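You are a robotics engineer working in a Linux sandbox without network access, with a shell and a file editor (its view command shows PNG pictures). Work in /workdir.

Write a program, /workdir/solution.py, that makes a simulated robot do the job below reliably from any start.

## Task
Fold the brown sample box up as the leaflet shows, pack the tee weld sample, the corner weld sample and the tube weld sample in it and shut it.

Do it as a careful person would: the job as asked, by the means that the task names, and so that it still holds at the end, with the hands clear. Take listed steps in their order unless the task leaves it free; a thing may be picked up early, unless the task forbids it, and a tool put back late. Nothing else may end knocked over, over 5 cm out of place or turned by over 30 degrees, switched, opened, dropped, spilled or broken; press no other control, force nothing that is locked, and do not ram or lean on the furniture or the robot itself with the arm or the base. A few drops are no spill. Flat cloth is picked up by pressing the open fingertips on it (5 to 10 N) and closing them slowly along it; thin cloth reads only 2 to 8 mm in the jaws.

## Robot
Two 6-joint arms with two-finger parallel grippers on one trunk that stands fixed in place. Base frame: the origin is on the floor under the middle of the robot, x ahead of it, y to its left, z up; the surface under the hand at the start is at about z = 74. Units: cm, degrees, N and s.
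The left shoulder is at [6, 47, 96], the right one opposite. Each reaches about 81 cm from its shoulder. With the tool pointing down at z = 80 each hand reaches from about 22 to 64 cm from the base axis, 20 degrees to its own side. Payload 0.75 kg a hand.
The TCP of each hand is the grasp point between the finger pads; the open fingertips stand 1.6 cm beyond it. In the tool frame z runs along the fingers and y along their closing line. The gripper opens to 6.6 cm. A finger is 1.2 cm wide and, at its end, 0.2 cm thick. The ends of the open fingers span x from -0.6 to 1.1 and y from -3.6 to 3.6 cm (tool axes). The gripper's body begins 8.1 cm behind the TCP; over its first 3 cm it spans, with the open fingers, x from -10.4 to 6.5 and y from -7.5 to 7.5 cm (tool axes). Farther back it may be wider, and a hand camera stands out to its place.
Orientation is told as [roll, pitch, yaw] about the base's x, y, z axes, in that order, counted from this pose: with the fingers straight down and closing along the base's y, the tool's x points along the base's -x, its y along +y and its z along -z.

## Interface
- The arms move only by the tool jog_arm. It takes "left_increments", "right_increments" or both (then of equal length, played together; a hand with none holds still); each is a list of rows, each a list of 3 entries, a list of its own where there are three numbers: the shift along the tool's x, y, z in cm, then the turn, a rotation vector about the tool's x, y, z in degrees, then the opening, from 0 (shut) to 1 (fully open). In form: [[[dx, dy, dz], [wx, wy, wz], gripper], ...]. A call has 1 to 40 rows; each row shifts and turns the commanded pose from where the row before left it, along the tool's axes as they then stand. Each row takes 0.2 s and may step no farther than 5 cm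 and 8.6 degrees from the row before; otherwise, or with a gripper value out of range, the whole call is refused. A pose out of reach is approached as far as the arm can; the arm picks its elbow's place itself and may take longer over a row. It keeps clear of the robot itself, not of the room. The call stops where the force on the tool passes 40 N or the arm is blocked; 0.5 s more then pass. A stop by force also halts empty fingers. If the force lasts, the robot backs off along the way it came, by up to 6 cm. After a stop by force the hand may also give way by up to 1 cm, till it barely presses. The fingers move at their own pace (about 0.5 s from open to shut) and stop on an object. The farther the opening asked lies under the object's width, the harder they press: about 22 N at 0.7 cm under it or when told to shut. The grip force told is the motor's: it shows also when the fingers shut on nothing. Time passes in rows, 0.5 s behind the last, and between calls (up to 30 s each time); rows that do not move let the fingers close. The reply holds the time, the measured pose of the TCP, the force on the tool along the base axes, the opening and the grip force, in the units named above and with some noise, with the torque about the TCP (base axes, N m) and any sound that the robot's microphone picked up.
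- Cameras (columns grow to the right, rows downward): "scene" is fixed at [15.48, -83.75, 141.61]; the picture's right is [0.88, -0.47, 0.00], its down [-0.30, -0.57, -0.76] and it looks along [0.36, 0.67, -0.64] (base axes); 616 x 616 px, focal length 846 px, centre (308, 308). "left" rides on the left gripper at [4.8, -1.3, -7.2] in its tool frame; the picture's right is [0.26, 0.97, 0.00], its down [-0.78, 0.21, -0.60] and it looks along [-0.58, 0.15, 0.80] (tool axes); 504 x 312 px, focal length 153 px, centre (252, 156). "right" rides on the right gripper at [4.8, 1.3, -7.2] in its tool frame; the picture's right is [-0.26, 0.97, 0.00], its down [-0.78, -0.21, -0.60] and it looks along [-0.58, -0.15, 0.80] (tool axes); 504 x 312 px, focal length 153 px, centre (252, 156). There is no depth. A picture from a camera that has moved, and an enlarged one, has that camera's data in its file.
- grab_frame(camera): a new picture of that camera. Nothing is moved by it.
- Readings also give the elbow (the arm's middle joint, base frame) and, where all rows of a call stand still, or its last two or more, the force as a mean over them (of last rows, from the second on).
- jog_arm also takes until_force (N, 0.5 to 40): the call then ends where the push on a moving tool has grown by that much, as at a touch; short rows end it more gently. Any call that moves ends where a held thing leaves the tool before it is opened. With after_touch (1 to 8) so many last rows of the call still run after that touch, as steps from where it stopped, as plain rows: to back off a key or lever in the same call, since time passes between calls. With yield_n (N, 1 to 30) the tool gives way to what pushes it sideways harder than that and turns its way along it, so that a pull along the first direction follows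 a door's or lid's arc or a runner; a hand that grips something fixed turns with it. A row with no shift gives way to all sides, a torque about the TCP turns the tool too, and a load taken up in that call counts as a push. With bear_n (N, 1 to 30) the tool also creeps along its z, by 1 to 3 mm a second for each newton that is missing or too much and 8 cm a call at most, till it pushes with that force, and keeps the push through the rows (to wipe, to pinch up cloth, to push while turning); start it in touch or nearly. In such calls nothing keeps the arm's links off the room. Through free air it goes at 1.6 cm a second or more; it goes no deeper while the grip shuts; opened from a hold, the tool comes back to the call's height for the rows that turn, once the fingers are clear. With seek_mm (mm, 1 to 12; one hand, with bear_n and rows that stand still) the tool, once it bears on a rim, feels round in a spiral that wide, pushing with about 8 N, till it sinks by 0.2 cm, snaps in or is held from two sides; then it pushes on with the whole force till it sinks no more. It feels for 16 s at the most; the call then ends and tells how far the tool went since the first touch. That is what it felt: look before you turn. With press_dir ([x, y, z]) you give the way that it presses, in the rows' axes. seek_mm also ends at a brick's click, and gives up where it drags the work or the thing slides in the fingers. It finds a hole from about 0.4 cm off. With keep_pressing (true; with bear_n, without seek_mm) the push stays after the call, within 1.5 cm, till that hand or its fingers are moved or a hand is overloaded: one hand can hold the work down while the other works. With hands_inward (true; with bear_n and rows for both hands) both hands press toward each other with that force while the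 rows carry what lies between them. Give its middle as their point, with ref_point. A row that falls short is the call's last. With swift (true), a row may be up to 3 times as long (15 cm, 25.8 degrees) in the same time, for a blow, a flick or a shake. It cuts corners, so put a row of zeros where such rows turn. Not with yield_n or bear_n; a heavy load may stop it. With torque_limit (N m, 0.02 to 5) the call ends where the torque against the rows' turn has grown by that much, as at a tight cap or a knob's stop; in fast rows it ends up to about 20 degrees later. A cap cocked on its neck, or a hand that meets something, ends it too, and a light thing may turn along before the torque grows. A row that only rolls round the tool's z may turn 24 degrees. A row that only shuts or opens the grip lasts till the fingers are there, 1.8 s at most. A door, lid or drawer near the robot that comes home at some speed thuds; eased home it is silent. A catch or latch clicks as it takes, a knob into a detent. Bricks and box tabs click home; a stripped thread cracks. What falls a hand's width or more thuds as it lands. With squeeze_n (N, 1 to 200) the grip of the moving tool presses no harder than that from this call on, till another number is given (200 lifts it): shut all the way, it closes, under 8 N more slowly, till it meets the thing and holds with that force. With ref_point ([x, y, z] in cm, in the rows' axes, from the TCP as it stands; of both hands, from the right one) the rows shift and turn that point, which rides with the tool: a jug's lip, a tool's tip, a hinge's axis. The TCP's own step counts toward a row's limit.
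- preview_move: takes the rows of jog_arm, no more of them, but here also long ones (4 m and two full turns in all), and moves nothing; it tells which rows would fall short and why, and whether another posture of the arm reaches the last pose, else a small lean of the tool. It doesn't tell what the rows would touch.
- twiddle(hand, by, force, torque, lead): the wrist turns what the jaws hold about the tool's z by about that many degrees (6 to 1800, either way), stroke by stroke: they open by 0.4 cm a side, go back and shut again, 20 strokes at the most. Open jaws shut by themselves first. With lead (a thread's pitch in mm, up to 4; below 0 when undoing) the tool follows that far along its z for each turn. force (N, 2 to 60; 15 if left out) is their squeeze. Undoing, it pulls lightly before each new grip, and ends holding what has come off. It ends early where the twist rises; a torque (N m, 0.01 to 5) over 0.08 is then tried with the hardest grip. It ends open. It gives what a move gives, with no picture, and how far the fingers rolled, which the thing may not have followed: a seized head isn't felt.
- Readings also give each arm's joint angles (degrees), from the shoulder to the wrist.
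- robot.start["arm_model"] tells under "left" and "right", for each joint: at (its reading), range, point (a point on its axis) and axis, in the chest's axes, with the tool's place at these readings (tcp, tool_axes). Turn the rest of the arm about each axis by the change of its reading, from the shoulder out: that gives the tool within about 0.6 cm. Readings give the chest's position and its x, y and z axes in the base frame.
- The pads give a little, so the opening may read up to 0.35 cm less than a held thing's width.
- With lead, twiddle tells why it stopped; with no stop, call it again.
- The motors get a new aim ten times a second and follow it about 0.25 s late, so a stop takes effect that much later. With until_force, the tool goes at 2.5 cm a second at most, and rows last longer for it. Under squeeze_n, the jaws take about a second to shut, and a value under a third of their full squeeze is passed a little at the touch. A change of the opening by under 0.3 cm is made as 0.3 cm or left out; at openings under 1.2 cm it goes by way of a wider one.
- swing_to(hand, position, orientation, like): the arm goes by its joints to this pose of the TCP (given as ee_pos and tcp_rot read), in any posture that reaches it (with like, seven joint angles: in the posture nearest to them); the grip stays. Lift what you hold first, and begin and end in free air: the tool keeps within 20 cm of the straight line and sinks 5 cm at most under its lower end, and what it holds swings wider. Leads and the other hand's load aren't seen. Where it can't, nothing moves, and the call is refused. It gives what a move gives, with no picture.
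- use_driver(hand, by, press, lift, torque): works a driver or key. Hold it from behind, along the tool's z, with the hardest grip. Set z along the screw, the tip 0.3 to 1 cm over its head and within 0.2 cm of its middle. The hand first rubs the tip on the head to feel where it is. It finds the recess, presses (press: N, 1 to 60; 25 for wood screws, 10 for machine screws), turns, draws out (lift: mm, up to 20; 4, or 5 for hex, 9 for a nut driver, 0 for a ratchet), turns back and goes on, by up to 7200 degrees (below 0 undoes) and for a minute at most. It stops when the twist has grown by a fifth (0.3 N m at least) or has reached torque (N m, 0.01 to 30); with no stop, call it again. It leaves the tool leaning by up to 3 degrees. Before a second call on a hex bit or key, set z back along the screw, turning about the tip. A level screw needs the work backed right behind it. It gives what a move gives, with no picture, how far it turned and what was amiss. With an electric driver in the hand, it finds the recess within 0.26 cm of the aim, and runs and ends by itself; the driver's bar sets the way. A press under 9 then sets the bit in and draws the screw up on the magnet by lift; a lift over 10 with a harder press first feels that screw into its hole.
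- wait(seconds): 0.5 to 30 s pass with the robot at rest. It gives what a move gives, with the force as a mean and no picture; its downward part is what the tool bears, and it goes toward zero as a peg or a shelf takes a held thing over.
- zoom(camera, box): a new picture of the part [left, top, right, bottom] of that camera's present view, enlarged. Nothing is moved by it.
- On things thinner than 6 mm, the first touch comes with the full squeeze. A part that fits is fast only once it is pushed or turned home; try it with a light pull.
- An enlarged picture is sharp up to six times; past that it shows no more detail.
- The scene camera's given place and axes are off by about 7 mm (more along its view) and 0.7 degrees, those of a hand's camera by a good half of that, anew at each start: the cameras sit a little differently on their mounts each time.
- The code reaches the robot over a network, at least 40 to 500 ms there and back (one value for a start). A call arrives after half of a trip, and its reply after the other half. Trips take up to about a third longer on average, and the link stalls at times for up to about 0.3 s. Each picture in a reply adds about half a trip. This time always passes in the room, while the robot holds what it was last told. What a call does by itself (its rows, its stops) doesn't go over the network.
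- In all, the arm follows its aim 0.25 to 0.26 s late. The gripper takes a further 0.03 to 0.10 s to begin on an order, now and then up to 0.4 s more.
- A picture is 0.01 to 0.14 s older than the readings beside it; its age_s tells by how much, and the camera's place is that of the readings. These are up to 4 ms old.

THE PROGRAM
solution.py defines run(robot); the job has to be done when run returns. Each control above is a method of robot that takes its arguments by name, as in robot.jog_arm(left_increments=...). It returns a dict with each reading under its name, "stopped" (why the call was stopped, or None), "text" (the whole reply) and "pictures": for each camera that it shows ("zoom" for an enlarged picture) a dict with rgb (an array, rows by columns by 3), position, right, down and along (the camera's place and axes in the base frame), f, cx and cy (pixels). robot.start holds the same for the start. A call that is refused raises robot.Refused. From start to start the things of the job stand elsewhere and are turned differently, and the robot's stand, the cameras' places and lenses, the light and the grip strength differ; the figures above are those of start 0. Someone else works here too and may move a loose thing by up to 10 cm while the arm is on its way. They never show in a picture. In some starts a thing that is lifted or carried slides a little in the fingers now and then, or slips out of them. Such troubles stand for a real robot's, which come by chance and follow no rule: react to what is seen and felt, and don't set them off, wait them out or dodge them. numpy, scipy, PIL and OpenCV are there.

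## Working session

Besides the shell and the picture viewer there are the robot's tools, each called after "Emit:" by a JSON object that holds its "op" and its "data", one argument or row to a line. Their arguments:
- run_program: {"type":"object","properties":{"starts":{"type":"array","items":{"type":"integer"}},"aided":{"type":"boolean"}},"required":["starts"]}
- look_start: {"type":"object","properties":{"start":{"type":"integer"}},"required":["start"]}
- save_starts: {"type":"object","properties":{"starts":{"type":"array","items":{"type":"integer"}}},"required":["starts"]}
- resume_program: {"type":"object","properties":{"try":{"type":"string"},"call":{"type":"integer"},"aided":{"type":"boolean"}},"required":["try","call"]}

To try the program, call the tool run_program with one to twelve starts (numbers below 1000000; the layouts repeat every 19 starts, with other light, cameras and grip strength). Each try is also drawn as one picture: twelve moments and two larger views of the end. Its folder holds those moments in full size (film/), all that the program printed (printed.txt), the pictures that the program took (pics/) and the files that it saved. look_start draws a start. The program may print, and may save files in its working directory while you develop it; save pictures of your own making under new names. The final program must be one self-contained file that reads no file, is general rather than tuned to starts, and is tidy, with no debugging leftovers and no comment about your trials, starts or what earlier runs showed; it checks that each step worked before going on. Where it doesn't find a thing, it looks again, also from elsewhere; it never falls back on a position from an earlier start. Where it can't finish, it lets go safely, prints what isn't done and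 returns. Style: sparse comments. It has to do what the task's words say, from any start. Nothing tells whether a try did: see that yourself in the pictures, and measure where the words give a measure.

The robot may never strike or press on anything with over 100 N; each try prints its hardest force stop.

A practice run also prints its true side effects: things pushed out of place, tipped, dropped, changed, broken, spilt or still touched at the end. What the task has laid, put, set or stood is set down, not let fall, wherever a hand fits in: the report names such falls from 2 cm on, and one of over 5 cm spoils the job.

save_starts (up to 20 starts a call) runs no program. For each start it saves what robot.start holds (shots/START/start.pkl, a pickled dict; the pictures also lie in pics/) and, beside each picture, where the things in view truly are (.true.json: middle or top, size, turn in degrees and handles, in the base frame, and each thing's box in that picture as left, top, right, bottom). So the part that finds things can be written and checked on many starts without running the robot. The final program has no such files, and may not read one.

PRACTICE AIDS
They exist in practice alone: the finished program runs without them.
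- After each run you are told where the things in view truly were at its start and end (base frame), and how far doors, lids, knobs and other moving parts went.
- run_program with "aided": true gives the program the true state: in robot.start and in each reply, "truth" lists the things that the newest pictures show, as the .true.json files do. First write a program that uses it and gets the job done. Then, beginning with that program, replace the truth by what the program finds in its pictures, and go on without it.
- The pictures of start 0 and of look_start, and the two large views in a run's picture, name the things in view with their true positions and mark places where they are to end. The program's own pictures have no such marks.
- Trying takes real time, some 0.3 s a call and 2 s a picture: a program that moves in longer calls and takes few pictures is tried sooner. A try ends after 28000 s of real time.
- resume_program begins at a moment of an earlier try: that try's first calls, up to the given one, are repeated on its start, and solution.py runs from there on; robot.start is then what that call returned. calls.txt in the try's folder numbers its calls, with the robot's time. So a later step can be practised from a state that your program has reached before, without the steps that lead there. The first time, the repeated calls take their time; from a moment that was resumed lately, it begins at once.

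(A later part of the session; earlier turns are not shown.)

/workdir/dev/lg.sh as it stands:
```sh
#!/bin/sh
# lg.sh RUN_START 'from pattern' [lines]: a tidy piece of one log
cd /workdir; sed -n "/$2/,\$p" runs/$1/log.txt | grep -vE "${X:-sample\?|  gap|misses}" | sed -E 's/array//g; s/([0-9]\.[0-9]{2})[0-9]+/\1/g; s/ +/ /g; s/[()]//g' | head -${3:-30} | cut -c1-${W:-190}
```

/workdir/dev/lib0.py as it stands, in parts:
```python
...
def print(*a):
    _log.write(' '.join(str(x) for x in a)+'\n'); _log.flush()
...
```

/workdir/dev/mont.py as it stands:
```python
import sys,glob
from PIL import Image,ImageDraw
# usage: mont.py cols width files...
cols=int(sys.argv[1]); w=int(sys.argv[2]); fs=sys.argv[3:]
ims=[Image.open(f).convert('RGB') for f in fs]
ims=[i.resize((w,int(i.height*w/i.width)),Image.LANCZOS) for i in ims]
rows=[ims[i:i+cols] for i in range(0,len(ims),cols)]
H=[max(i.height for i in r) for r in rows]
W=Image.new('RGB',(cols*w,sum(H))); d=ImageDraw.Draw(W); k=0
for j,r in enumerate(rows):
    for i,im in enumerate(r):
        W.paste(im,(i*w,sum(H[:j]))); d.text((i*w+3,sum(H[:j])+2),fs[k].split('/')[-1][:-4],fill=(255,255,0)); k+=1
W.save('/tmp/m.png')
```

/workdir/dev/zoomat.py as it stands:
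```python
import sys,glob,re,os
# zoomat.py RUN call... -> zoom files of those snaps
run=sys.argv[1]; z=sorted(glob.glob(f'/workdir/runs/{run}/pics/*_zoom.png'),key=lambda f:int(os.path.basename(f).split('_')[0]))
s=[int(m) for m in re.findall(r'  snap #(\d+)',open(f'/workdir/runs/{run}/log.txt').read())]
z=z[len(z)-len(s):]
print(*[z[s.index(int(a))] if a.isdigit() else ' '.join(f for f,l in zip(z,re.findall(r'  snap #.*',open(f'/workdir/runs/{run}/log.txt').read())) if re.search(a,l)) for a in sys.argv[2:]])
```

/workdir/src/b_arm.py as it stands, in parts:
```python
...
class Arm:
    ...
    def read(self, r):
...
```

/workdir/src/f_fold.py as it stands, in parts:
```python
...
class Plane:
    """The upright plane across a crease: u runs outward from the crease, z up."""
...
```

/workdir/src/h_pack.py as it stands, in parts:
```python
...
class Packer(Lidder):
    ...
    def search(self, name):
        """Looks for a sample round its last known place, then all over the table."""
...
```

```bash
cd /workdir; W=200 dev/lg.sh 098_start62 'STEP fold a side up' 42; echo; W=200 dev/lg.sh 098_start67 'CHECKPOINT sides' 30
```

```text
STEP fold a side up 0
share 2.26, 'right', Plane9.15, -1, 0,, -6, 0, 40, 30, 45
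 look #99 t=177 325/16 [ 38. -5. -39.9] err[0. 0. 0.1]
table 0.0 0.65 edge [4.05 0.04]
 snap #107 t=195 lifted rs=0/8 [ 37.2 -4.4 -39.9] err[-0.2 0.1 0.1]
 look #111 t=197 301/18 rs=8/8 [ 37.3 -4.5 -39.7] err[-0.1 0. 0.3]
STEP fold a side up 1
share 1.69, 'right', Plane9.15, -1, 0,, -6, 0, 40, 30, 45
 look #115 t=200 315/21 rs=8/8 [ 37.3 -4.5 -39.8] err[-0.1 0.1 0.2]
table -0.01 0.65 edge [3.82 0.04]
 snap #121 t=214 lifted rs=8/93 [ 37.2 -4.4 -39.8] err[-0.1 0.1 0.2]
 look #125 t=216 202/22 rs=49/48 [ 37.2 -4.4 -39.5] err[-0.1 0.1 0.5]
 snap #131 t=230 peak 151.09 12 rs=49/156 rfe=0/-62 rbe=0/-62 [ 37.2 -4.4 -39.5] err[-0.1 0.1 0.5]
 look #137 t=251 319/14 rs=96/94 rfe=-37/-38 rbe=-39/-38 [ 37.2 -4.5 -39.6] err[0. 0. 0.4]
STEP fold a side up 0
share 1.30, 'left', Plane-9.15, -1, 0,, 3, 0, 40, -30, 45
 look #142 t=259 290/23 rs=95/94 rfe=-37/-38 rbe=-42/-38 [ 37.2 -4.4 -39.7] err[-0. -0.1 0.3]
table 0.08 0.65 edge [4.14 0.09]
 snap #150 t=278 lifted ls=0/48 rs=95/88 rfe=-37/-38 rbe=-42/-38 [ 38.1 -6.3 -39.7] err[ 0. -0.5 0.3]
 look #154 t=280 248/62 ls=21/20 rs=91/88 rfe=-38/-38 rbe=-44/-38 [ 38.2 -5.9 -40. ] err[ 0.1 -0.1 -0. ]
 snap #159 t=292 peak 155.5 10 ls=21/158 rs=91/88 lfe=0/-68 rfe=-38/-38 lbe=0/-68 rbe=-44/-38 [ 38.2 -5.9 -40. ] err[ 0.1 -0. -0. ]
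 look #165 t=312 300/44 ls=84/94 rs=89/88 lfe=-23/-39 rfe=-36/-38 lbe=-38/-39 rbe=-42/-38 [ 38.2 -6. -39.7] err[ 0. -0.1 0.3]
CHECKPOINT sides #165 t=312 real 428
STEP fold an ear in 0
share 2.06, 'left', 1, 15, 6, 0, 12, -90, 0
 look #170 t=320 368/25 ls=93/94 rs=94/88 lfe=-24/-39 rfe=-39/-38 lbe=-40/-39 rbe=-45/-38 [ 38.2 -6. -39.8] err[ 0. -0.1 0.2]
 snap #175 t=333 flat 0.63 [-0.73 4.08 -0.36] ls=93/101 rs=94/88 lfe=-24 rfe=-39/-38 lbe=-40/23 rbe=-45/-38 fw=0/2 bw=0/-3 lid=0/2 [ 38.5 -7.4 -39.8] err[ 0.2 0.3 -4.8] TILT 1
 look #179 t=337 332/42 ls=95/94 rs=96/88 lfe=-24 rfe=-37/-38 lbe=67/4 rbe=-47/-38 fw=0/1 [ 39.6 -9. -31.9] err[0.1 0. 0.1]
drag {'left': [-6., 17.], 'right': [-0., -3.]} [ 37.5 -5. -42. ]
 look #184 t=345 300/80 ls=96/94 rs=93/88 lfe=-24/-39 rfe=-37/-38 lbe=67/4 rbe=-46 [ 39.3 -8.6 -31.8] err[0.1 0. 0.2]
 look #194 t=358 305/58 ls=97/94 rs=92/88 lfe=-24/-39 rfe=-37/-38 lbe=67/4 rbe=-45 [ 37.6 -4.8 -41.6] err[ 0.1 -0. 0.4]
 dragged 4.0 0.21 7
STEP fold an ear in 0
share 1.63, 'left', 1, 8, 6, 12, 26, -90, 0
 look #198 t=363 320/44 ls=96/94 rs=92/88 lfe=-25/-39 rfe=-38 lbe=67/4 rbe=-39/-38 [ 37.5 -4.9 -41.6] err[ 0. -0.1 0.4]
 snap #203 t=376 flat 1.22 [-0.16 0.31 -0.3 ] ls=96/85 rs=92/88 lfe=-25/172 rfe=-38 lbe=67/4 rbe=-39/-38 [ 37.5 -5.1 -41.6] err[-0.2 0.2 -1.6]
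 look #207 t=380 296/56 ls=88/84 rs=87/88 lfe=96/92 rfe=-37 lbe=67/4 rbe=-37/-38 [ 37.7 -5.4 -40.1] err[-0. -0.1 -0.1]
STEP fold an ear in 0
share 1.66, 'right', -1, 0, -6, 0, 12, -30, 0
 look #212 t=387 300/31 ls=87/84 rs=88/88 lfe=96/92 rfe=-37/-38 lbe=67/4 rbe=-38/-38 [ 37.7 -5.4 -40. ] err[ 0.1 -0. 0. ]
 snap #217 t=400 flat 0.7 [0.08 0.3 0.17] ls=87/84 rs=88/88 lfe=96/92 rfe=-37/-38 lbe=67/4 rbe=-38/172 [ 37.5 -5.4 -40. ] err[-0.1 -0.1 0. ]
 look #221 t=405 249/30 ls=87/84 rs=91/87 lfe=96/92 rfe=-37/-38 lbe=67/4 rbe=94/95 [ 37.6 -5.3 -39.7] err[ 0. -0. 0.3]

CHECKPOINT sides #152 t=286 real 400
STEP fold an ear in 0
share 1.65, 'left', 1, 15, 6, 0, 12, -90, 0
 look #157 t=294 318/9 ls=94/94 rs=98/94 lfe=-36/-37 rfe=-23/-39 lbe=-37/-37 rbe=-42/-39 [ 44.9 -5.4 -65.2] err[0.3 0.4 0.8]
 STOP 161 stopped in row 23 left hand: the held thing left the tool; the commanded pose is now the measured one
 snap #163 t=308 flat 0.71 [-0.03 0.69 -0. ] ls=94/95 rs=98/94 lfe=-36/-37 rfe=-23/-39 lbe=-37/172 rbe=-42/-39 [ 44.8 -5.8 -65.2] err[0.2 0.1 0.8]
 look #167 t=312 277/13 ls=96/92 rs=99/94 lfe=-37/-37 rfe=-23/-39 lbe=101/99 rbe=-45/-39 [ 44.9 -5.6 -65.7] err[0.3 0.4 0.3]
STEP fold an ear in 0
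share 1.78, 'left', 1, 15, 6, 12, 40, -90, 0
 look #172 t=319 366/4 ls=96/92 rs=95/94 lfe=-36/-37 rfe=-23 lbe=101/98 rbe=-40/-39 [ 44.8 -5.7 -65.6] err[0.3 0.4 0.4]
 snap #177 t=332 flat 0.93 [ 0.12 -0.04 0.21] ls=96/89 rs=95/94 lfe=-36/167 rfe=-23 lbe=101/98 rbe=-40/-39 [ 44.6 -6. -65.6] err[ 0.2 0.7 -0.6]
 look #181 t=336 232/14 ls=94/86 rs=93/94 lfe=96/92 rfe=-23 lbe=101/98 rbe=-41/-39 [ 44.6 -6.2 -64.4] err[0.3 0.5 0.6]
STEP fold an ear in 0
share 1.35, 'right', 1, 0, -6, 12, 26, 0, 0
 look #186 t=343 316/15 ls=89/86 rs=92/94 lfe=96/92 rfe=-23/-39 lbe=100/98 rbe=-40/-39 [ 44.6 -6.5 -64. ] err[0.3 0.2 1. ]
 snap #191 t=355 flat 0.71 [0.56 0.58 0.1 ] ls=89/86 rs=92/94 lfe=96 rfe=-23/-39 lbe=100/98 rbe=-40/4 [ 44. -6.4 -64. ] err[ 1.6 -0.9 8. ]
 look #195 t=360 316/10 ls=89/86 rs=92/94 lfe=95/92 rfe=-23/-39 lbe=99/98 rbe=96/4 [ 42.9 -5.3 -70.6] err[0.4 0.2 1.4]
drag {'left': [-6., 12.], 'right': [ 0., -3.]} [ 43.5 -3.5 -66. ]
 look #200 t=369 198/44 ls=88/86 rs=98/94 lfe=95/92 rfe=-23/-39 lbe=100/98 rbe=96 [ 42.9 -5.1 -71.1] err[0.4 0.3 0.9]
 look #210 t=383 265/56 ls=85/86 rs=101/94 lfe=96/92 rfe=-23/-39 lbe=99/98 rbe=96 [ 43.4 -3.8 -67.8] err[0.3 0.1 1.2]
 dragged 1.75 0.59 7
STEP fold an ear in 0
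share 3.0, 'right', 1, 15, -6, 12, 26, 0, 0
 look #214 t=389 377/29 ls=87/86 rs=101/94 lfe=96 rfe=-23/-39 lbe=99/98 rbe=96/4 [ 43.4 -3.7 -67.7] err[0.3 0.2 1.3]
 snap #219 t=401 flat 1.24 [0.39 0.14 0.04] ls=87/86 rs=101/110 lfe=96 rfe=-23/-1 lbe=99/98 rbe=96/-0 wt=0/1 [ 43.5 -3.3 -67.7] err[0.8 0.2 2.3]
 look #223 t=405 328/8 ls=89/86 rs=100/94 lfe=96 rfe=6/2 lbe=97/98 rbe=96/-1 wt=0/1 [ 42.7 -3. -70.1] err[0.3 0.2 0.9]
STEP fold an ear in 1
share 3.0, 'right', 1, 15, -6, 12, 26, 0, 0
 look #227 t=409 351/5 ls=88/86 rs=99/94 lfe=96 rfe=6/2 lbe=97/98 rbe=96/-1 wt=0/1 [ 42.7 -3. -70.1] err[0.3 0.2 0.9]
 snap #230 t=417 flat 1.3 [0.01 0.07 0.06] ls=88/86 rs=99/86 lfe=96/92 rfe=6/164 lbe=97/98 rbe=96/-1 wt=0/1 [ 42.7 -3. -70.1] err[0.3 0.1 1.9]
```

```bash
cd /workdir; cat src/d_sight.py | sed -n 1,215p
```

```text
# ---------------------------------------------------------------- pictures

FINGER_EDGES = [[(0.96, 3.27, 1.61), (1.52, 4.31, -1.)], [(0.96, 3.27, 1.61), (-0.06, 3.27, 1.61)],
                [(-0.06, 3.27, 1.61), (-0.96, 3.51, -1.)]]
TEAL = vec(-0.42, 0, 0.03)


def balanced(rgb):
    """A picture without its colour cast, which the table top gives away."""
    some = rgb[::3, ::3].reshape(-1, 3)
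    some = some[some.sum(1) > 150] + 1.
    tints, usual = np.log(some / some[:, 1:2]), TEAL
    for spread in (0.2, 0.12):
        usual = np.median(np.r_[tints[length(tints - usual) < spread], [usual] * 100], 0)
    return (rgb * np.exp(TEAL - usual)).astype(np.float32)


def sample(image, uv, order=1):
    return map_coordinates(image, [uv[..., 1] - 0.5, uv[..., 0] - 0.5], order=order)


class View:
    """A picture, sorted into card and table, with the pose that its camera is believed to have."""

    def __init__(self, picture, arm=None):
        self.f, self.centre, self.arm = picture['f'], vec(picture['cx'], picture['cy']), arm
        self.eye = vec(*picture['position'])
        self.axes = np.stack([picture['right'], picture['down'], picture['along']], 1)
        self.given = (self.eye, self.axes)
        if arm:
            p, R = arm.told
            self.q, self.gap = arm.q, arm.gap
            self.given = ((self.eye - p) @ R - TIP, R.T @ self.axes)
        self.rgb = balanced(picture['rgb'])
        r, g, b = cv2.split(cv2.GaussianBlur(self.rgb, (0, 0), 0.7))
        total = r + g + b + 1
        self.card = (r - b > 0.1 * total) & (r > g) & (g > b) & (r > 45)
        self.table = (g - r > 0.06 * total) & (b - r > 0.05 * total) & (total > 90)
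        self.brown = self.card & (r - b > 0.15 * total)
        self.paper = (r >= b - 0.02 * total) & (r - b < 0.12 * total) & (total > 270)
        tints = (((g + b) / 2 - r) / total, self.table), ((r - b) / total, self.card)
        self.ground = np.max([tint / np.median(np.r_[tint[mask], [0.2] * 200]) * 2.5 - 0.9 for tint, mask in tints], 0).clip(0, 1).astype(np.float32)
        self.kind = self.card.astype(np.float32) - self.table
        self.tone = self.rgb[..., 0] - 0.3 * self.rgb[..., 2]

    def pose(self, mount, offset=None):
        eye, axes_ = self.given[0] + mount[:3], turn(mount[3:]) @ self.given[1]
        if self.arm:
            p, R = self.arm.fk(self.q + offset)
            eye, axes_ = p + R @ eye, R @ axes_
        return eye, axes_

    def project(self, points, pose=None):
        eye, axes_ = pose or (self.eye, self.axes)
        d = (points - eye) @ axes_
        return self.centre + self.f * d[..., :2] / np.maximum(d[..., 2:], 0.01)

    def rays(self, uv):
        return np.c_[(uv - self.centre) / self.f, np.ones(len(uv))] @ self.axes.T

    def shows(self, uv, margin=0):
        return ((uv > margin) & (uv < vec(*self.card.shape[::-1]) - margin)).all(-1)

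    def agreement(self, frames):
        """How many more pixels show card than table where the panels would be."""
        mask = np.zeros(self.kind.shape, np.uint8)
        for name, (R, t) in frames.items():
            corners = PANELS[name].corners @ R.T + t
            if ((corners - self.eye) @ self.axes[:, 2]).min() > 1:
                cv2.fillConvexPoly(mask, self.project(corners).astype(np.int32), 1)
        return self.kind[mask > 0].sum()

    def outline(self, frames):
        """Rim points that should stand out against the table: panel index, flat point, pixel, outward normal and pixels per cm."""
        index, flat, here, beside, out, seen = [], [], [], [], [], []
        for i, (name, (R, t)) in enumerate(frames.items()):
            rim, normals = PANELS[name].rim, PANELS[name].rim_normals
            along = np.cross(UP, normals)
            away = np.cross(along, rim - (self.eye - t) @ R)
            away *= np.sign((away * normals).sum(1))[:, None]
            points = rim + np.outer(np.sign(away[:, 2]), UP * HALF_CARD)
            index += [i] * len(rim)
            flat.append(points)
            seen.append(points @ R.T + t - self.eye)
            for store, p in ((here, points), (beside, points + 0.01 * along), (out, points + 1e-3 * away)):
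                store.append(self.project(p @ R.T + t))
        index, flat, uv = np.array(index), np.concatenate(flat), np.concatenate(here)
        n = (np.concatenate(beside) - uv)[:, ::-1] * [1, -1]
        n *= (np.sign((n * (np.concatenate(out) - uv)).sum(1)) / (np.linalg.norm(n, axis=1) + 1e-9))[:, None]
        seen = np.concatenate(seen)
        keep = self.shows(uv, 4) & (seen[:, 2] < -0.15 * length(seen))
        for step in (0.5, 3.5):
            keep[keep] = np.isinf(card_depth(frames, self.eye, self.rays(uv[keep] + step * n[keep])))
        return index[keep], flat[keep], uv[keep], n[keep], self.f / (seen[keep] @ self.axes[:, 2])

    def edges(self, uv, n, reach):
        """The nearest step from card to table along each normal: how far off, and whether there is one."""
        s = np.arange(-reach - 3, reach + 3.1, 0.5)
        line = uv[:, None] + n[:, None] * s[:, None]
        kind, tone = sample(self.kind, line, 0), sample(self.tone, line)
        drop = np.maximum(tone[:, 5:-7] - tone[:, 7:-5], 0) * (kind[:, 1:-11] > 0) * (kind[:, 11:-1] < 0)
        s = s[6:-6]
        nearest = s[np.where(drop > 4, np.abs(s), np.inf).argmin(1)]
        drop = drop * (np.abs(s - nearest[:, None]) < 3.1)
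        weight = np.maximum(drop - 0.6 * drop.max(1, initial=0)[:, None], 0)
        return weight @ s / (weight.sum(1) + 1e-9), drop.max(1, initial=0) > 4


def align(views, model, spread, reaches):
    """Fits model(x) -> (box, camera poses) to the outlines. Gives x, its covariance, and outline points matched and missed."""
    x, spread = np.zeros(len(spread)), np.array(spread, float)
    for reach in reaches:
        box, poses = model(x)
        frames, pairs = box.frames(), []
        for view, pose in zip(views, poses):
            view.eye, view.axes = pose
            index, flat, uv, n, _ = view.outline(frames)
            off, found = view.edges(uv, n, reach)
            pairs.append((index[found], flat[found], (uv + n * off[:, None])[found], n[found]))
        scale = max(0.5, reach / 5)

        def misses(x):
            box, poses = model(x)
            R, t = map(np.array, zip(*box.frames().values()))
            return np.concatenate([((view.project(np.einsum('nij,nj->ni', R[index], flat) + t[index], pose) - uv) * n).sum(1)
                                   for view, pose, (index, flat, uv, n) in zip(views, poses, pairs)])

        for _ in range(3):
            miss = misses(x)
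            weight = 1 / (scale**2 + miss**2) / 4
            J = np.array([misses(x + 1e-3 * e) - miss for e in np.eye(len(x))]).T * 1e3
            cover = np.linalg.inv(J.T * weight @ J + np.diag(spread**-2))
            x = x - cover @ (J.T * weight @ miss + x / spread**2)
    box, poses = model(x)
    frames, matched, missed = box.frames(), 0, 0
    for view, pose in zip(views, poses):
        view.eye, view.axes = pose
        _, _, uv, n, scale = view.outline(frames)
        off, found = view.edges(uv, n, 2)
        step = n * np.maximum(3, 0.35 * scale)[:, None]
        matched += (found & (np.abs(off) < 1.2)).sum()
        missed += ((sample(view.kind, uv - step, 0) < 0) | (sample(view.kind, uv + step, 0) > 0)).sum()
    return x, cover, matched, missed


def place_camera(view, box, shift=2., twist=4., reaches=(40, 25, 15, 8, 4, 2, 2)):
    eye, axes_ = view.eye, view.axes
    return align([view], lambda x: (box, [(eye + x[:3], turn(x[3:]) @ axes_)]), [shift] * 3 + [twist] * 3, reaches)


def place_box(views, box, loose=(), shift=1., reaches=(16, 8, 4, 2, 2)):
    """The box as the views show it; loose tells how many degrees each uncertain crease may be off."""
    loose, poses = dict(loose), [(view.eye, view.axes) for view in views]

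    def model(x):
        return Box(box.place + x[:3], {**box.angles, **{k: box.angles[k] + d for k, d in zip(loose, x[3:])}}), poses

    x, cover, matched, missed = align(views, model, [shift, shift, 4 * shift, *loose.values()], reaches)
    return model(x)[0], matched, missed


def likeliest(views, boxes):
    """The box that covers the card best; the first one unless another is clearly better."""
    scores = np.array([sum(view.agreement(frames) for view in views) for frames in map(Box.frames, boxes)])
    changes = [sum(abs(a - boxes[0].angles[k]) for k, a in box.angles.items()) for box in boxes]
    return boxes[np.argmax(scores - 2 * np.array(changes))]


def search_box(views, box):
    for step, count, twist in ((3, 4, 15), (1, 2, 5)):
        shifts = step * np.arange(-count, count + 1)
        box = likeliest(views, [Box(box.place + d, box.angles) for d in product(shifts, shifts, twist * np.arange(-2, 3))])
    return box


GRID = np.stack(np.meshgrid(np.arange(0, 110, 0.5), np.arange(-75, 75, 0.5), [TABLE], indexing='ij'), -1)[:, :, 0]


def from_above(view, image, height=0.):
    return sample(image.astype(np.float32), view.project(GRID + UP * height))


def table_sides(views):
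    """Unit normals and distances of the lines that bound the table, as far as it has been seen."""
    votes = []
    for view in views:
        tints = view.rgb / (view.rgb.sum(-1, keepdims=True) + 1)
        usual = np.median(np.r_[tints[view.table], [[0.2, 0.4, 0.4]]], 0)
        alike = view.table & (length(tints - usual) < 0.45 * length(usual - 1 / 3))
        unlike = ~view.table & ~view.card & (view.rgb.sum(-1) > 200)
        near = length(GRID - view.eye) < 3.5 * (view.eye[2] - TABLE)
        votes.append([from_above(view, kind) * near for kind in (alike, unlike)])
    alike, unlike = np.sum(votes, 0)
    seen = cv2.morphologyEx(((alike > 1.5) & (alike > unlike)).astype(np.uint8), cv2.MORPH_OPEN, np.ones((5, 5)))
    _, labels, stats, _ = cv2.connectedComponentsWithStats(seen)
    return ConvexHull(GRID[(seen > 0) & (stats[labels, cv2.CC_STAT_AREA] > 400)][:, :2]).equations


def blank_guesses(views):
    """The likeliest place of the flat blank, and the likeliest with the lid the other way."""
    seen = sum(from_above(view, view.kind) for view in views)
    seen = np.pad(np.clip(seen, -1, 1), 54)
    cells = np.stack(np.meshgrid(*[np.arange(-54, 55) / 2] * 2, [0.], indexing='ij'), -1)[:, :, 0]
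    guesses = []
    for yaw in range(0, 360, 4):
        shape = sum(panel.holds(cells @ rz(yaw)) for panel in PANELS.values()).clip(0, 1).astype(np.float32)
        score = cv2.matchTemplate(seen, 2 * shape - cv2.dilate(shape, np.ones((11, 11))), cv2.TM_CCORR)
        guesses.append((score.max(), *GRID[np.unravel_index(score.argmax(), score.shape)][:2], wrap(yaw)))
    best = max(guesses)
    return [Box(g[1:]) for g in (best, max(g for g in guesses if abs(wrap(g[3] - best[3])) > 120))]


def find_leaflet(views):
    """Balls that cover the leaflet's board, known by its two large drawings and its foot on the table."""
    across = np.arange(-20.5, 21, 0.5)
```

```bash
cd /workdir; python3 dev/zoomat.py 098_start62 175 203; python3 dev/zoomat.py 098_start67 191 219; python3 dev/mont.py 2 600 $(python3 dev/zoomat.py 098_start62 175 203) $(python3 dev/zoomat.py 098_start67 191 219)
```

```text
/workdir/runs/098_start62/pics/200_zoom.png /workdir/runs/098_start62/pics/228_zoom.png
/workdir/runs/098_start67/pics/216_zoom.png /workdir/runs/098_start67/pics/244_zoom.png
```

View /tmp/m.png

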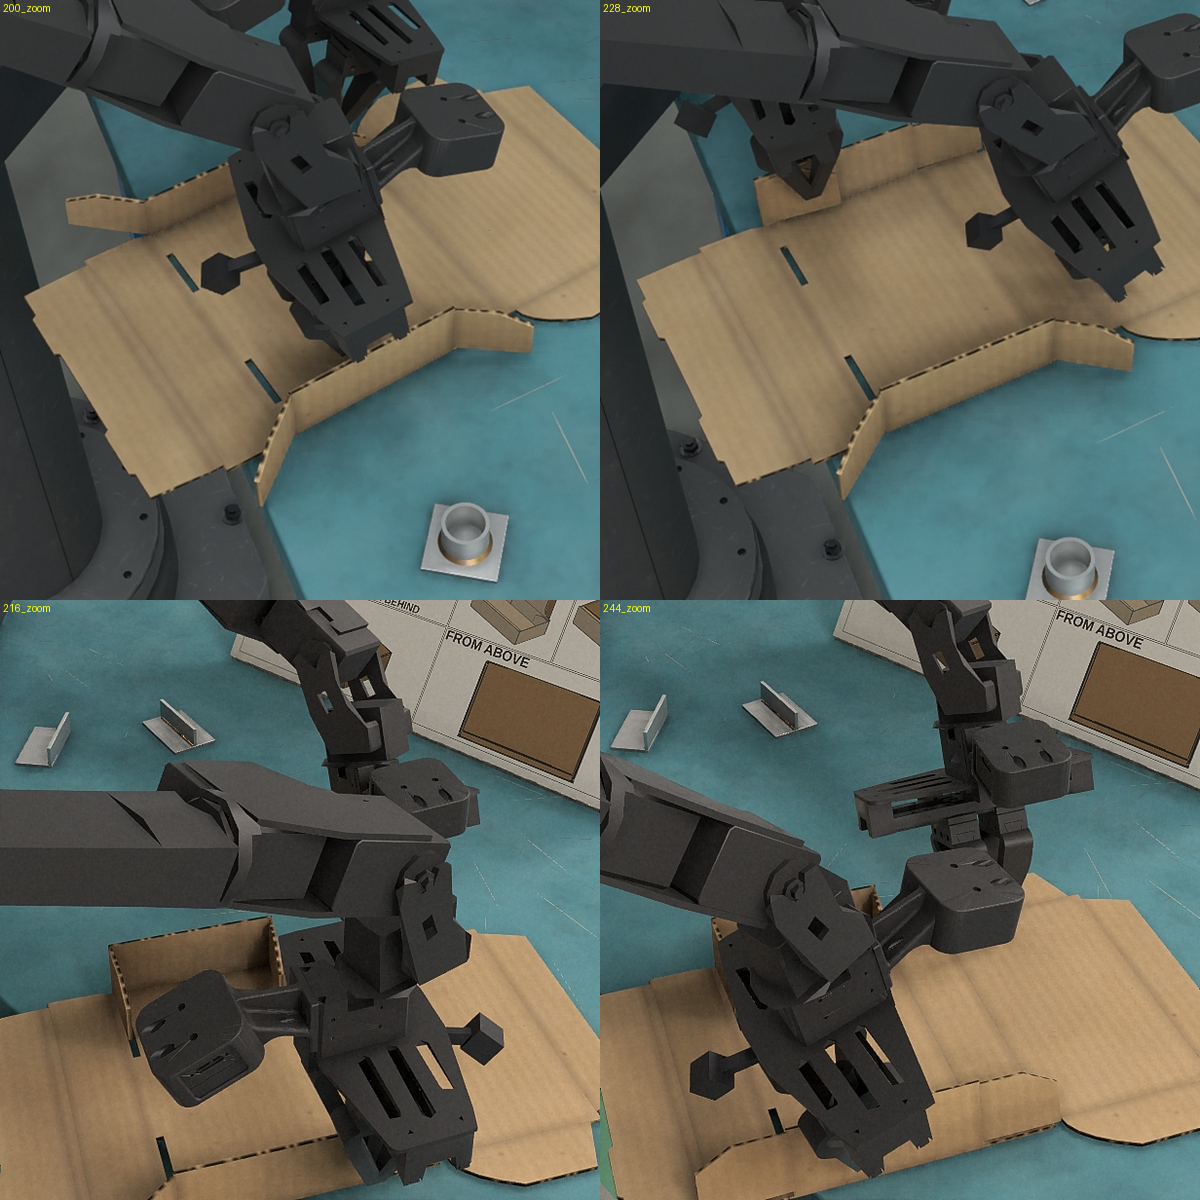

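```bash
cd /workdir; cat > /tmp/ears.py <<'E'
import re,glob
for f in sorted(glob.glob('/workdir/runs/0[89][0-9]_start*/log.txt')):
    L=open(f).read().split('\n'); out=[]
    for i,l in enumerate(L):
        if l.startswith('STEP fold an ear'):
            sh=L[i+1]; fl=next((x for x in L[i+1:i+6] if ' flat' in x),None)
            if not fl: continue
            ang={k:int(v) for k,v in re.findall(r'(\w+)=-?\d+/(-?\d+)',fl)}
            best=max([v for k,v in ang.items() if k[-1]=='e' and len(k)==3] or [0])
            pre=next((x for x in L[i+1:i+6] if ' look' in x),'')
            pa={k:v for k,v in re.findall(r'(\w+)=(-?\d+/-?\d+)',pre)}
            if best<140: out.append((re.sub(r'np.float64|[()]|\d\.\d{3,}','',sh)[6:],{k:v for k,v in ang.items() if k[-1]=='e' and len(k)==3 or k in('ls','rs')},pa.get('ls'),pa.get('rs')))
    n=sum(l.startswith('STEP fold an ear') for l in L)
    if n and out: print(f.split('/')[3],n,*out,sep='\n   ')
E
python3 /tmp/ears.py | cut -c1-200 | head -70; ls runs | grep -cE '^0(87|90|94|95|98)'; diff <(grep -A14 "def ear_way" src_v5/f_fold.py) <(grep -A14 "def ear_way" src/f_fold.py)
```

```text
085_start21
   5
   ("3.0, 'left', 1, 15, 6, -9, 12, -90, 0", {'ls': 93, 'rs': 88, 'lfe': -35, 'rfe': -25, 'lbe': 4, 'rbe': -25}, '94/93', '92/89')
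   (", 'left', 1, 0, 6, 12, 26, -60, 0", {'ls': 110, 'rs': 88, 'lfe': 28, 'rbe': -25}, '96/93', '89/88')
085_start23
   4
   ("3.0, 'left', 1, 15, 6, -9, 12, -90, 0", {'ls': 93, 'rs': 88, 'lfe': -38, 'rfe': -34, 'lbe': 3, 'rbe': -34}, '95/92', '89/88')
   ("3.0, 'left', 1, 8, 6, -9, 12, -90, 0", {'ls': 93, 'rs': 88, 'lfe': -37, 'rfe': -34, 'lbe': 2, 'rbe': -34}, '95/92', '88/88')
   ("3.0, 'left', 1, 8, 6, -9, 12, -90, 0", {'ls': 92, 'rs': 88, 'lfe': -37, 'rfe': -34, 'lbe': 2, 'rbe': -34}, '95/92', '88/88')
   (", 'left', 1, 15, 6, -9, 12, -60, 0", {'ls': 92, 'rs': 87, 'lfe': -37, 'rfe': -34, 'lbe': 3, 'rbe': -34}, '93/92', '90/88')
085_start29
   4
   (", 'left', 1, 15, 6, -9, 12, -90, 0", {'ls': 89, 'rs': 88, 'lfe': -22, 'rfe': -33, 'lbe': -18, 'rbe': -33}, '93/89', '90/89')
   ("3.0, 'left', 1, 15, 6, -9, 12, -90, 315", {'ls': 89, 'rs': 88, 'lfe': -22, 'rfe': -33, 'lbe': -18, 'rbe': -33}, '90/89', '92/88')
   (", 'left', 1, 15, 6, -9, 12, 60, 0", {'ls': 89, 'rs': 88, 'lfe': -22, 'rfe': -33, 'lbe': -11, 'rbe': -33}, '91/89', '92/88')
   (", 'left', 1, 15, 6, -9, 12, 60, 315", {'ls': 89, 'rs': 88, 'lfe': -22, 'rfe': -33, 'lbe': 3, 'rbe': -33}, '91/89', '92/88')
087_start19
   5
   ("3.0, 'right', 1, 15, -6, 12, 12, -90, 0", {'ls': 87, 'rs': 92, 'rfe': 48, 'lbe': 93, 'rbe': 94}, '91/87', '89/86')
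087_start21
   5
   (", 'left', 1, 15, 6, 0, 12, -90, 270", {'ls': 86, 'rs': 93, 'lfe': -18, 'rfe': -35, 'lbe': 126, 'rbe': -35}, '88/86', '96/93')
087_start25
   5
   (", 'left', 1, 0, 6, 12, 26, -90, 270", {'ls': 87, 'rs': 92, 'lfe': 30, 'lbe': 94, 'rbe': -38}, '92/89', '96/92')
094_start104
   5
   ("3.0, 'right', -1, 0, -6, 12, 12, 30, 0", {'ls': 88, 'rs': 92, 'lfe': 98, 'rfe': -29, 'lbe': 98, 'rbe': 6}, '90/88', '92/91')
094_start36
   6
   (", 'left', 1, 15, 6, 0, 12, 90, 45", {'ls': 92, 'rs': 91, 'rfe': -37, 'lbe': 53, 'rbe': -37}, '94/94', '95/91')
095_start43
   5
   (", 'left', 1, 15, 6, 0, 12, -90, 0", {'ls': 87, 'rs': 90, 'lfe': -38, 'rfe': -35, 'lbe': 90, 'rbe': -35}, '95/93', '96/90')
095_start46
   5
   ("3.0, 'left', 1, 15, 6, -9, 12, -90, 0", {'ls': 101, 'rs': 87, 'lfe': -39, 'rfe': -30, 'lbe': -9, 'rbe': -30}, '97/94', '89/87')
095_start48
   5
   (", 'left', 1, 15, 6, 12, 40, -90, 0", {'ls': 93, 'lfe': 68, 'lbe': 96, 'rbe': -27}, '93/91', '83/79')
098_start62
   4
   (", 'left', 1, 15, 6, 0, 12, -90, 0", {'ls': 101, 'rs': 88, 'rfe': -38, 'lbe': 23, 'rbe': -38}, '93/94', '94/88')
098_start67
   5
   (", 'right', 1, 0, -6, 12, 26, 0, 0", {'ls': 86, 'rs': 94, 'rfe': -39, 'lbe': 98, 'rbe': 4}, '89/86', '92/94')
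   ("3.0, 'right', 1, 15, -6, 12, 26, 0, 0", {'ls': 86, 'rs': 110, 'rfe': -1, 'lbe': 98, 'rbe': 0}, '87/86', '101/94')
098_start68
   5
   (", 'left', 1, 15, 6, 0, 12, -90, 0", {'ls': 86, 'rs': 90, 'lfe': -41, 'rfe': -35, 'lbe': 89, 'rbe': -35}, '96/95', '95/90')
52
4c4
<         for a in (min(self.box.angles[name], 0) - 30, -20, 0, 25, 50, 75, 100, 120, 140, 158, 172):
---
>         for a in (min(self.box.angles[name], -32) - 30, -25, 0, 25, 50, 75, 100, 120, 138, 152, 172 if t > 0 else 162):
```

```bash
cd /workdir; W=170 dev/lg.sh 098_start66 'STEP fold a side up' 60; cat > /tmp/pk.py <<'E'
import re,glob
for f in sorted(glob.glob('/workdir/runs/09[0458]_start*/log.txt')):
    L=open(f).read().split('\n'); out=[]
    for i,l in enumerate(L):
        if l.startswith('table '):
            sh=next(x for x in L[i::-1] if x.startswith('share')); s='rs' if 'Plane(np.float64(9' in sh or 'Plane(9' in sh else 'ls'
            m=re.search(s+r'=\d+/(-?\d+)',L[i+1]); e=re.findall(r'-?\d+\.\d*',l)
            out.append(f"{s[0]}{sh.split(chr(39))[1][0]} t{float(e[0]):.2f} u{float(e[2]):.2f} z{float(e[3])-float(e[0]):.2f}>{m.group(1) if m else '0'}")
    print(f.split('/')[3][1:].replace('_start',' '),*out,sep=' | ')
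E
python3 /tmp/pk.py | cut -c1-220
```

```text
STEP fold a side up 0
share 3.0, 'right', Plane9.15, 1, 20,, -6, 0, 40, -60, 45
 look #169 t=221 374/16 [ 38.2 -8.5 -39.2] err[-0.3 0.1 -0.2]
table 0.2 0.65 edge [3.96 0.21]
 snap #177 t=236 lifted [ 37.8 -8. -39.2] err[-0.3 0.3 0.8]
 look #181 t=238 283/30 rs=3/0 [ 37.8 -8.2 -40.3] err[-0.3 0.1 -0.3]
STEP fold a side up 1
share 3.0, 'right', Plane9.15, 1, 20,, -6, 0, 40, -60, 45
 look #185 t=239 313/13 rs=4/0 [ 37.8 -8.2 -40.5] err[-0.3 0.1 -0.5]
table 0.18 0.65 edge [3.82 0.21]
 snap #191 t=251 lifted rs=4/0 [ 37.7 -8.1 -40.5] err[-0.2 0.2 0.5]
 look #195 t=252 301/32 rs=3/0 [ 37.7 -8.2 -41.1] err[-0.2 0.1 -0.1]
STEP fold a side up 2
share 3.0, 'right', Plane9.15, 1, 20,, -6, 0, 40, -60, 45
 look #199 t=253 302/15 rs=4/0 [ 37.6 -8.2 -41.3] err[-0.3 0.1 -0.3]
table 0.19 0.65 edge [3.79 0.21]
 snap #205 t=265 lifted rs=4/0 [ 37.5 -8.2 -41.3] err[-0.3 0.1 -0.3]
 look #209 t=266 285/29 rs=3/0 [ 37.6 -8.2 -41.2] err[-0.2 0.1 -0.2]
STEP fold a side up 3
share 3.0, 'right', Plane9.15, 1, 20,, -6, 0, 40, -60, 45
 look #213 t=268 322/15 rs=4/0 [ 37.5 -8.2 -41.5] err[-0.3 0.1 -0.5]
table 0.18 0.65 edge [3.8 0.2]
 snap #219 t=280 lifted rs=4/0 [ 37.4 -8.2 -41.5] err[-0.3 0.1 0.5]
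 look #223 t=281 290/32 rs=3/0 [ 37.5 -8.2 -41.7] err[-0.2 0.1 0.3]
STEP fold a side up 4
share 3.0, 'right', Plane9.15, 1, 20,, -6, 0, 40, -60, 45
 look #227 t=282 297/14 rs=4/0 [ 37.5 -8.2 -41.9] err[-0.2 0.1 0.1]
table 0.18 0.65 edge [3.78 0.22]
 snap #233 t=294 lifted rs=4/0 [ 37.4 -8.2 -41.9] err[-0.2 0.2 1.1]
 look #237 t=295 293/30 rs=4/0 [ 37.4 -8.2 -42.4] err[-0.2 0.2 0.6]
STEP fold a side up 5
share 2.94, 'right', Plane9.15, 1, 20,, -6, 0, 40, -60, 315
 look #242 t=301 389/9 rs=-1/0 [ 37.3 -8.2 -42.5] err[-0.3 0.1 0.5]
table 0.19 0.65 edge [3.92 0.25]
 snap #250 t=316 lifted rs=-1/9 [ 37.2 -7.5 -42.5] err[-0.1 0.5 0.5]
 look #254 t=317 351/22 rs=6/9 [ 37. -7.9 -42.9] err[-0.3 0.1 0.1]
GAVE UP could not fold a side up
 snap #255 t=317 rs=6/9 [ 37. -7.9 -42.9] err[-0.3 0.1 0.1]
90 24 | lr t-0.00 u4.11 z0.04>0 | lr t0.00 u3.96 z0.03>0 | ll t0.09 u3.96 z0.00>37 | lr t-0.03 u8.32 z-0.01>84 | lr t-0.02 u8.23 z-0.03>84
90 26 | lr t-0.17 u4.19 z0.00>0 | ll t0.02 u4.05 z0.00>38 | lr t-0.13 u8.29 z-0.02>87
90 29 | lr t0.13 u4.17 z0.00>0
90 30 | lr t0.03 u4.17 z0.00>0 | ll t0.31 u4.04 z-0.03>33 | lr t-0.07 u8.18 z-0.02>89
90 32 | lr t0.03 u4.14 z-0.01>0 | lr t-0.00 u3.75 z-0.01>0 | ll t0.18 u3.84 z-0.02>0 | ll t0.07 u3.94 z-0.02>0 | ll t0.08 u3.90 z-0.03>60 | lr t-0.03 u8.11 z-0.02>88
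90 33 | lr t-0.07 u4.02 z0.00>0 | lr t-0.09 u3.86 z0.01>0 | ll t0.04 u3.95 z-0.02>35 | lr t0.17 u8.18 z-0.01>81 | lr t-0.09 u8.37 z-0.01>81 | lr t0.04 u8.36 z-0.02>81
90 34 | lr t-0.00 u3.99 z0.01>0 | lr t-0.01 u3.82 z0.03>0 | ll t0.03 u3.78 z0.00>33 | lr t0.01 u8.30 z-0.03>91
90 35
90 36 | lr t-0.18 u4.02 z0.13>0 | ll t0.03 u4.06 z-0.01>47 | lr t-0.00 u8.34 z0.00>84 | lr t-0.00 u8.06 z-0.04>84
90 37 | lr t-0.18 u3.96 z0.05>0 | ll t0.00 u4.14 z0.03>34 | lr t0.07 u8.42 z-0.01>83
94 104 | lr t-0.05 u3.93 z0.03>0 | ll t0.05 u4.13 z-0.03>31 | ll t0.06 u3.88 z-0.02>72 | lr t-0.09 u8.13 z0.00>87
94 105 | lr t-0.05 u4.07 z0.01>0 | ll t0.08 u4.08 z-0.03>30 | lr t0.10 u7.98 z0.00>91 | lr t0.12 u8.01 z0.00>91 | lr t0.07 u7.90 z-0.01>91 | lr t0.09 u7.89 z-0.03>91 | lr t0.07 u8.06 z0.00>91 | lr t0.12 u7.81 z0.00>91
94 107 | lr t0.19 u0.99 z0.08>0 | lr t-0.08 u3.74 z0.07>0 | ll t-0.10 u4.06 z-0.01>36 | lr t-0.09 u8.51 z-0.01>90
94 20 | lr t0.06 u3.97 z-0.02>0 | lr t0.16 u3.86 z0.00>0 | ll t-0.03 u3.89 z0.01>33 | lr t0.02 u8.37 z-0.02>84 | lr t0.02 u8.28 z-0.03>84
94 24 | lr t0.28 u4.21 z-0.01>0 | ll t0.23 u3.76 z-0.02>0 | ll t0.22 u3.83 z-0.01>33 | lr t-0.02 u8.27 z-0.03>88 | lr t-0.01 u8.19 z-0.02>88
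94 26 | lr t-0.20 u4.19 z0.01>0 | ll t0.02 u4.03 z-0.03>31 | lr t-0.13 u8.40 z0.00>82 | lr t-0.14 u8.31 z-0.01>82 | lr t-0.17 u8.27 z0.00>82
94 29 | lr t0.20 u4.19 z-0.10>0 | ll t0.30 u2.85 z0.18>0 | ll t0.33 u2.79 z0.23>0 | ll t0.04 u4.26 z-0.02>34 | lr t0.16 u7.95 z0.00>92 | lr t0.14 u8.04 z0.01>92
94 35 | lr t0.07 u4.14 z0.00>0 | ll t0.04 u3.80 z-0.02>37 | lr t-0.04 u8.50 z-0.03>90
94 36 | lr t-0.16 u4.04 z0.09>0 | ll t0.01 u3.97 z-0.01>40 | lr t-0.01 u8.23 z-0.01>87 | lr t-0.01 u8.05 z-0.02>87
94 37 | lr t-0.05 u4.08 z0.02>0 | lr t-0.09 u3.88 z0.05>0 | ll t0.33 u4.15 z-0.01>34 | lr t0.16 u8.11 z0.00>88 | lr t0.41 u5.57 z0.06>88 | lr t0.18 u8.31 z-0.02>88 | lr t0.16 u8.27 z0.01>88 | lr t0.34 u5.30 z0.03>82 | lr
95 38 | lr t-0.14 u4.01 z0.03>0 | ll t0.06 u4.04 z0.00>30
95 39 | lr t0.01 u3.80 z-0.01>0 | ll t0.01 u4.05 z0.00>41
95 43 | lr t-0.09 u4.05 z0.04>0 | lr t-0.04 u3.96 z0.02>0 | ll t0.12 u3.91 z-0.01>45
95 45 | lr t0.01 u4.15 z0.01>0 | lr t-0.01 u3.83 z0.02>0 | ll t-0.07 u4.00 z0.04>47
95 46 | lr t-0.23 u3.86 z0.04>0 | ll t0.31 u3.85 z-0.01>37
95 47 | lr t0.17 u3.95 z-0.01>0 | lr t0.15 u3.87 z0.02>0 | lr t0.15 u3.85 z0.01>0 | lr t0.17 u3.87 z0.00>0 | lr t0.15 u3.79 z0.02>0 | ll t0.21 u3.74 z-0.04>0 | ll t0.18 u3.91 z0.01>0 | ll t0.17 u3.85 z0.00>0 | ll t-0.07 
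95 48 | lr t0.06 u3.86 z0.00>0 | lr t0.04 u3.81 z0.01>0 | ll t0.10 u3.98 z0.04>52
95 49 | lr t-0.09 u4.10 z0.02>0 | ll t0.33 u3.78 z0.00>28 | ll t0.32 u3.70 z0.03>56
95 55 | lr t-0.30 u3.77 z0.04>0 | ll t0.02 u4.12 z0.00>52
95 56 | lr t-0.10 u3.96 z0.04>0 | lr t-0.10 u3.79 z0.02>0 | ll t0.04 u4.13 z-0.01>43
98 57 | lr t-0.06 u4.15 z0.00>0 | lr t-0.08 u3.86 z0.01>0 | lr t-0.08 u3.80 z-0.04>0 | lr t-0.07 u3.84 z0.01>0 | ll t-0.25 u4.14 z-0.03>10
98 58 | lr t0.07 u3.86 z0.02>0 | ll t-0.06 u4.06 z0.02>46
98 59 | lr t-0.10 u3.98 z0.01>0 | ll t0.29 u3.94 z0.03>29
98 60 | lr t0.36 u0.76 z0.05>0 | lr t0.09 u4.10 z-0.01>0 | ll t-0.02 u4.07 z0.01>40
98 61 | lr t0.21 u-1.97 z0.09>0 | lr t-0.07 u3.93 z0.04>0 | ll t0.09 u4.04 z-0.01>56
98 62 | lr t0.00 u4.05 z0.04>0 | lr t-0.01 u3.82 z0.05>0 | ll t0.08 u4.14 z0.01>48
98 63 | lr t-0.09 u4.17 z0.04>0 | ll t0.10 u4.22 z0.04>56
98 64
98 65 | lr t-0.17 u4.05 z0.04>0 | ll t0.31 u3.91 z-0.03>44
98 66 | lr t0.20 u3.96 z0.01>0 | lr t0.18 u3.82 z0.03>0 | lr t0.19 u3.79 z0.02>0 | lr t0.18 u3.80 z0.02>0 | lr t0.18 u3.78 z0.04>0 | lr t0.19 u3.92 z0.06>0
98 67 | lr t-0.01 u3.95 z0.01>0 | ll t0.02 u2.84 z0.02>0 | ll t0.02 u4.03 z0.02>48
98 68 | lr t-0.04 u3.97 z0.04>0 | ll t0.35 u3.97 z-0.02>35
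```

```bash
cd /workdir; cat > /tmp/pk.py <<'E'
import re,glob,collections
S=collections.defaultdict(list)
for f in sorted(glob.glob('/workdir/runs/0[89][0-9]_start*/log.txt')):
    if f.split('/')[3][:3]<'087': continue
    L=open(f).read().split('\n'); k=collections.Counter()
    for i,l in enumerate(L):
        if l.startswith('table '):
            sh=next(x for x in L[i::-1] if x.startswith('share')); st=next(x for x in L[i::-1] if x.startswith('STEP'))
            if 'side' not in st: continue
            m=re.search(r'Plane\(+(?:np.float64\()?(-?9.15)\)?, (-?1), (-?\d+)',sh); s='ls' if m.group(1)[0]=='-' else 'rs'
            t=re.search(s+r'=-?\d+/(-?\d+)',L[i+1]); e=[float(x) for x in re.findall(r'-?\d+\.\d*',l)]
            pk=int(t.group(1)) if t else 0
            lk=next((x for x in L[i+1:i+6] if ' look' in x),''); t=re.search(s+r'=-?\d+/(-?\d+)',lk); r=int(t.group(1)) if t else 0
            S[s,sh.split("'")[1],int(m.group(2)),int(m.group(3))].append(f"{f.split('/')[3][9:]}{'abcdefgh'[k[s]]}:{pk}/{r}"+(f'(u{e[2]:.1f})' if e[2]<3.5 else '')); k[s]+=1
for k in sorted(S): print(k,*S[k])
E
python3 /tmp/pk.py
```

```text
('ls', 'left', -1, 0) 39a:41/15 43a:45/18 45a:47/19 55a:52/22 56a:43/17 57a:10/10 58a:46/18 61a:56/24 62a:48/20 63a:56/21 67a:0/0(u2.8) 67b:48/21
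('ls', 'left', -1, 10) 29b:0/0(u2.8)
('ls', 'left', 1, 0) 20a:33/11 22a:43/17 25a:32/12 27a:37/13 24a:37/14 26a:38/14 33a:35/12 34a:33/11 36a:47/19 37a:34/11 105a:30/10 107a:36/13 20a:33/11 26a:31/10 29a:0/0(u2.9) 29c:34/11 35a:37/13 36a:40/16 37a:34/11 47d:73/36 48a:52/22 60a:40/15
('ls', 'left', 1, 10) 19a:34/12 21a:0/0 21b:10/10 23a:33/11 30a:33/11 32b:4/4 32c:60/27 104a:31/10 104b:72/34 24a:0/0 24b:33/11
('ls', 'left', 1, 20) 32a:0/0 38a:30/9 46a:37/13 47a:0/0 47b:27/8 47c:0/10 49a:28/8 49b:56/25 59a:29/9 65a:44/17 68a:35/13
('rs', 'right', -1, 0) 20a:67/29 21a:63/28 25a:3/3 25b:95/50 26a:58/25 32a:5/5 32b:85/43 33a:4/4 33b:87/44 34a:5/5 34b:87/44 36a:55/24 37a:58/28 105a:91/43 20a:4/4 26a:55/23 36a:59/27 38a:55/24 39a:59/26 45a:4/4 45b:87/44 46a:53/22 49a:61/28 55a:53/22 56a:2/2 56b:104/54 57a:0/0 57b:0/0 57c:2/2 57d:101/53 58a:65/30 59a:62/28 61a:0/0(u-2.0) 61b:67/31 62a:8/8 62b:93/48 63a:56/25 65a:59/26 68a:67/32
('rs', 'right', -1, 10) 19a:6/6 19b:81/41 22a:63/27 23a:4/4 23b:88/45 27a:3/3 27b:84/42 24a:5/5 24b:88/44 30a:56/24 104a:11/11 107a:0/0(u1.0) 107b:59/27 20b:85/43 24a:57/26 35a:61/28 37a:6/6 37b:90/44 43a:5/5 43b:88/44 48a:8/8 48b:86/42 60a:0/0(u0.8) 60b:66/31 67a:71/38
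('rs', 'right', -1, 20) 29a:44/31 29a:10/10
('rs', 'right', 1, 20) 47a:0/0 47b:0/0 47c:0/0 47d:6/6 47e:84/43 66a:0/0 66b:0/0 66c:0/0 66d:0/0 66e:0/0 66f:9/9
```

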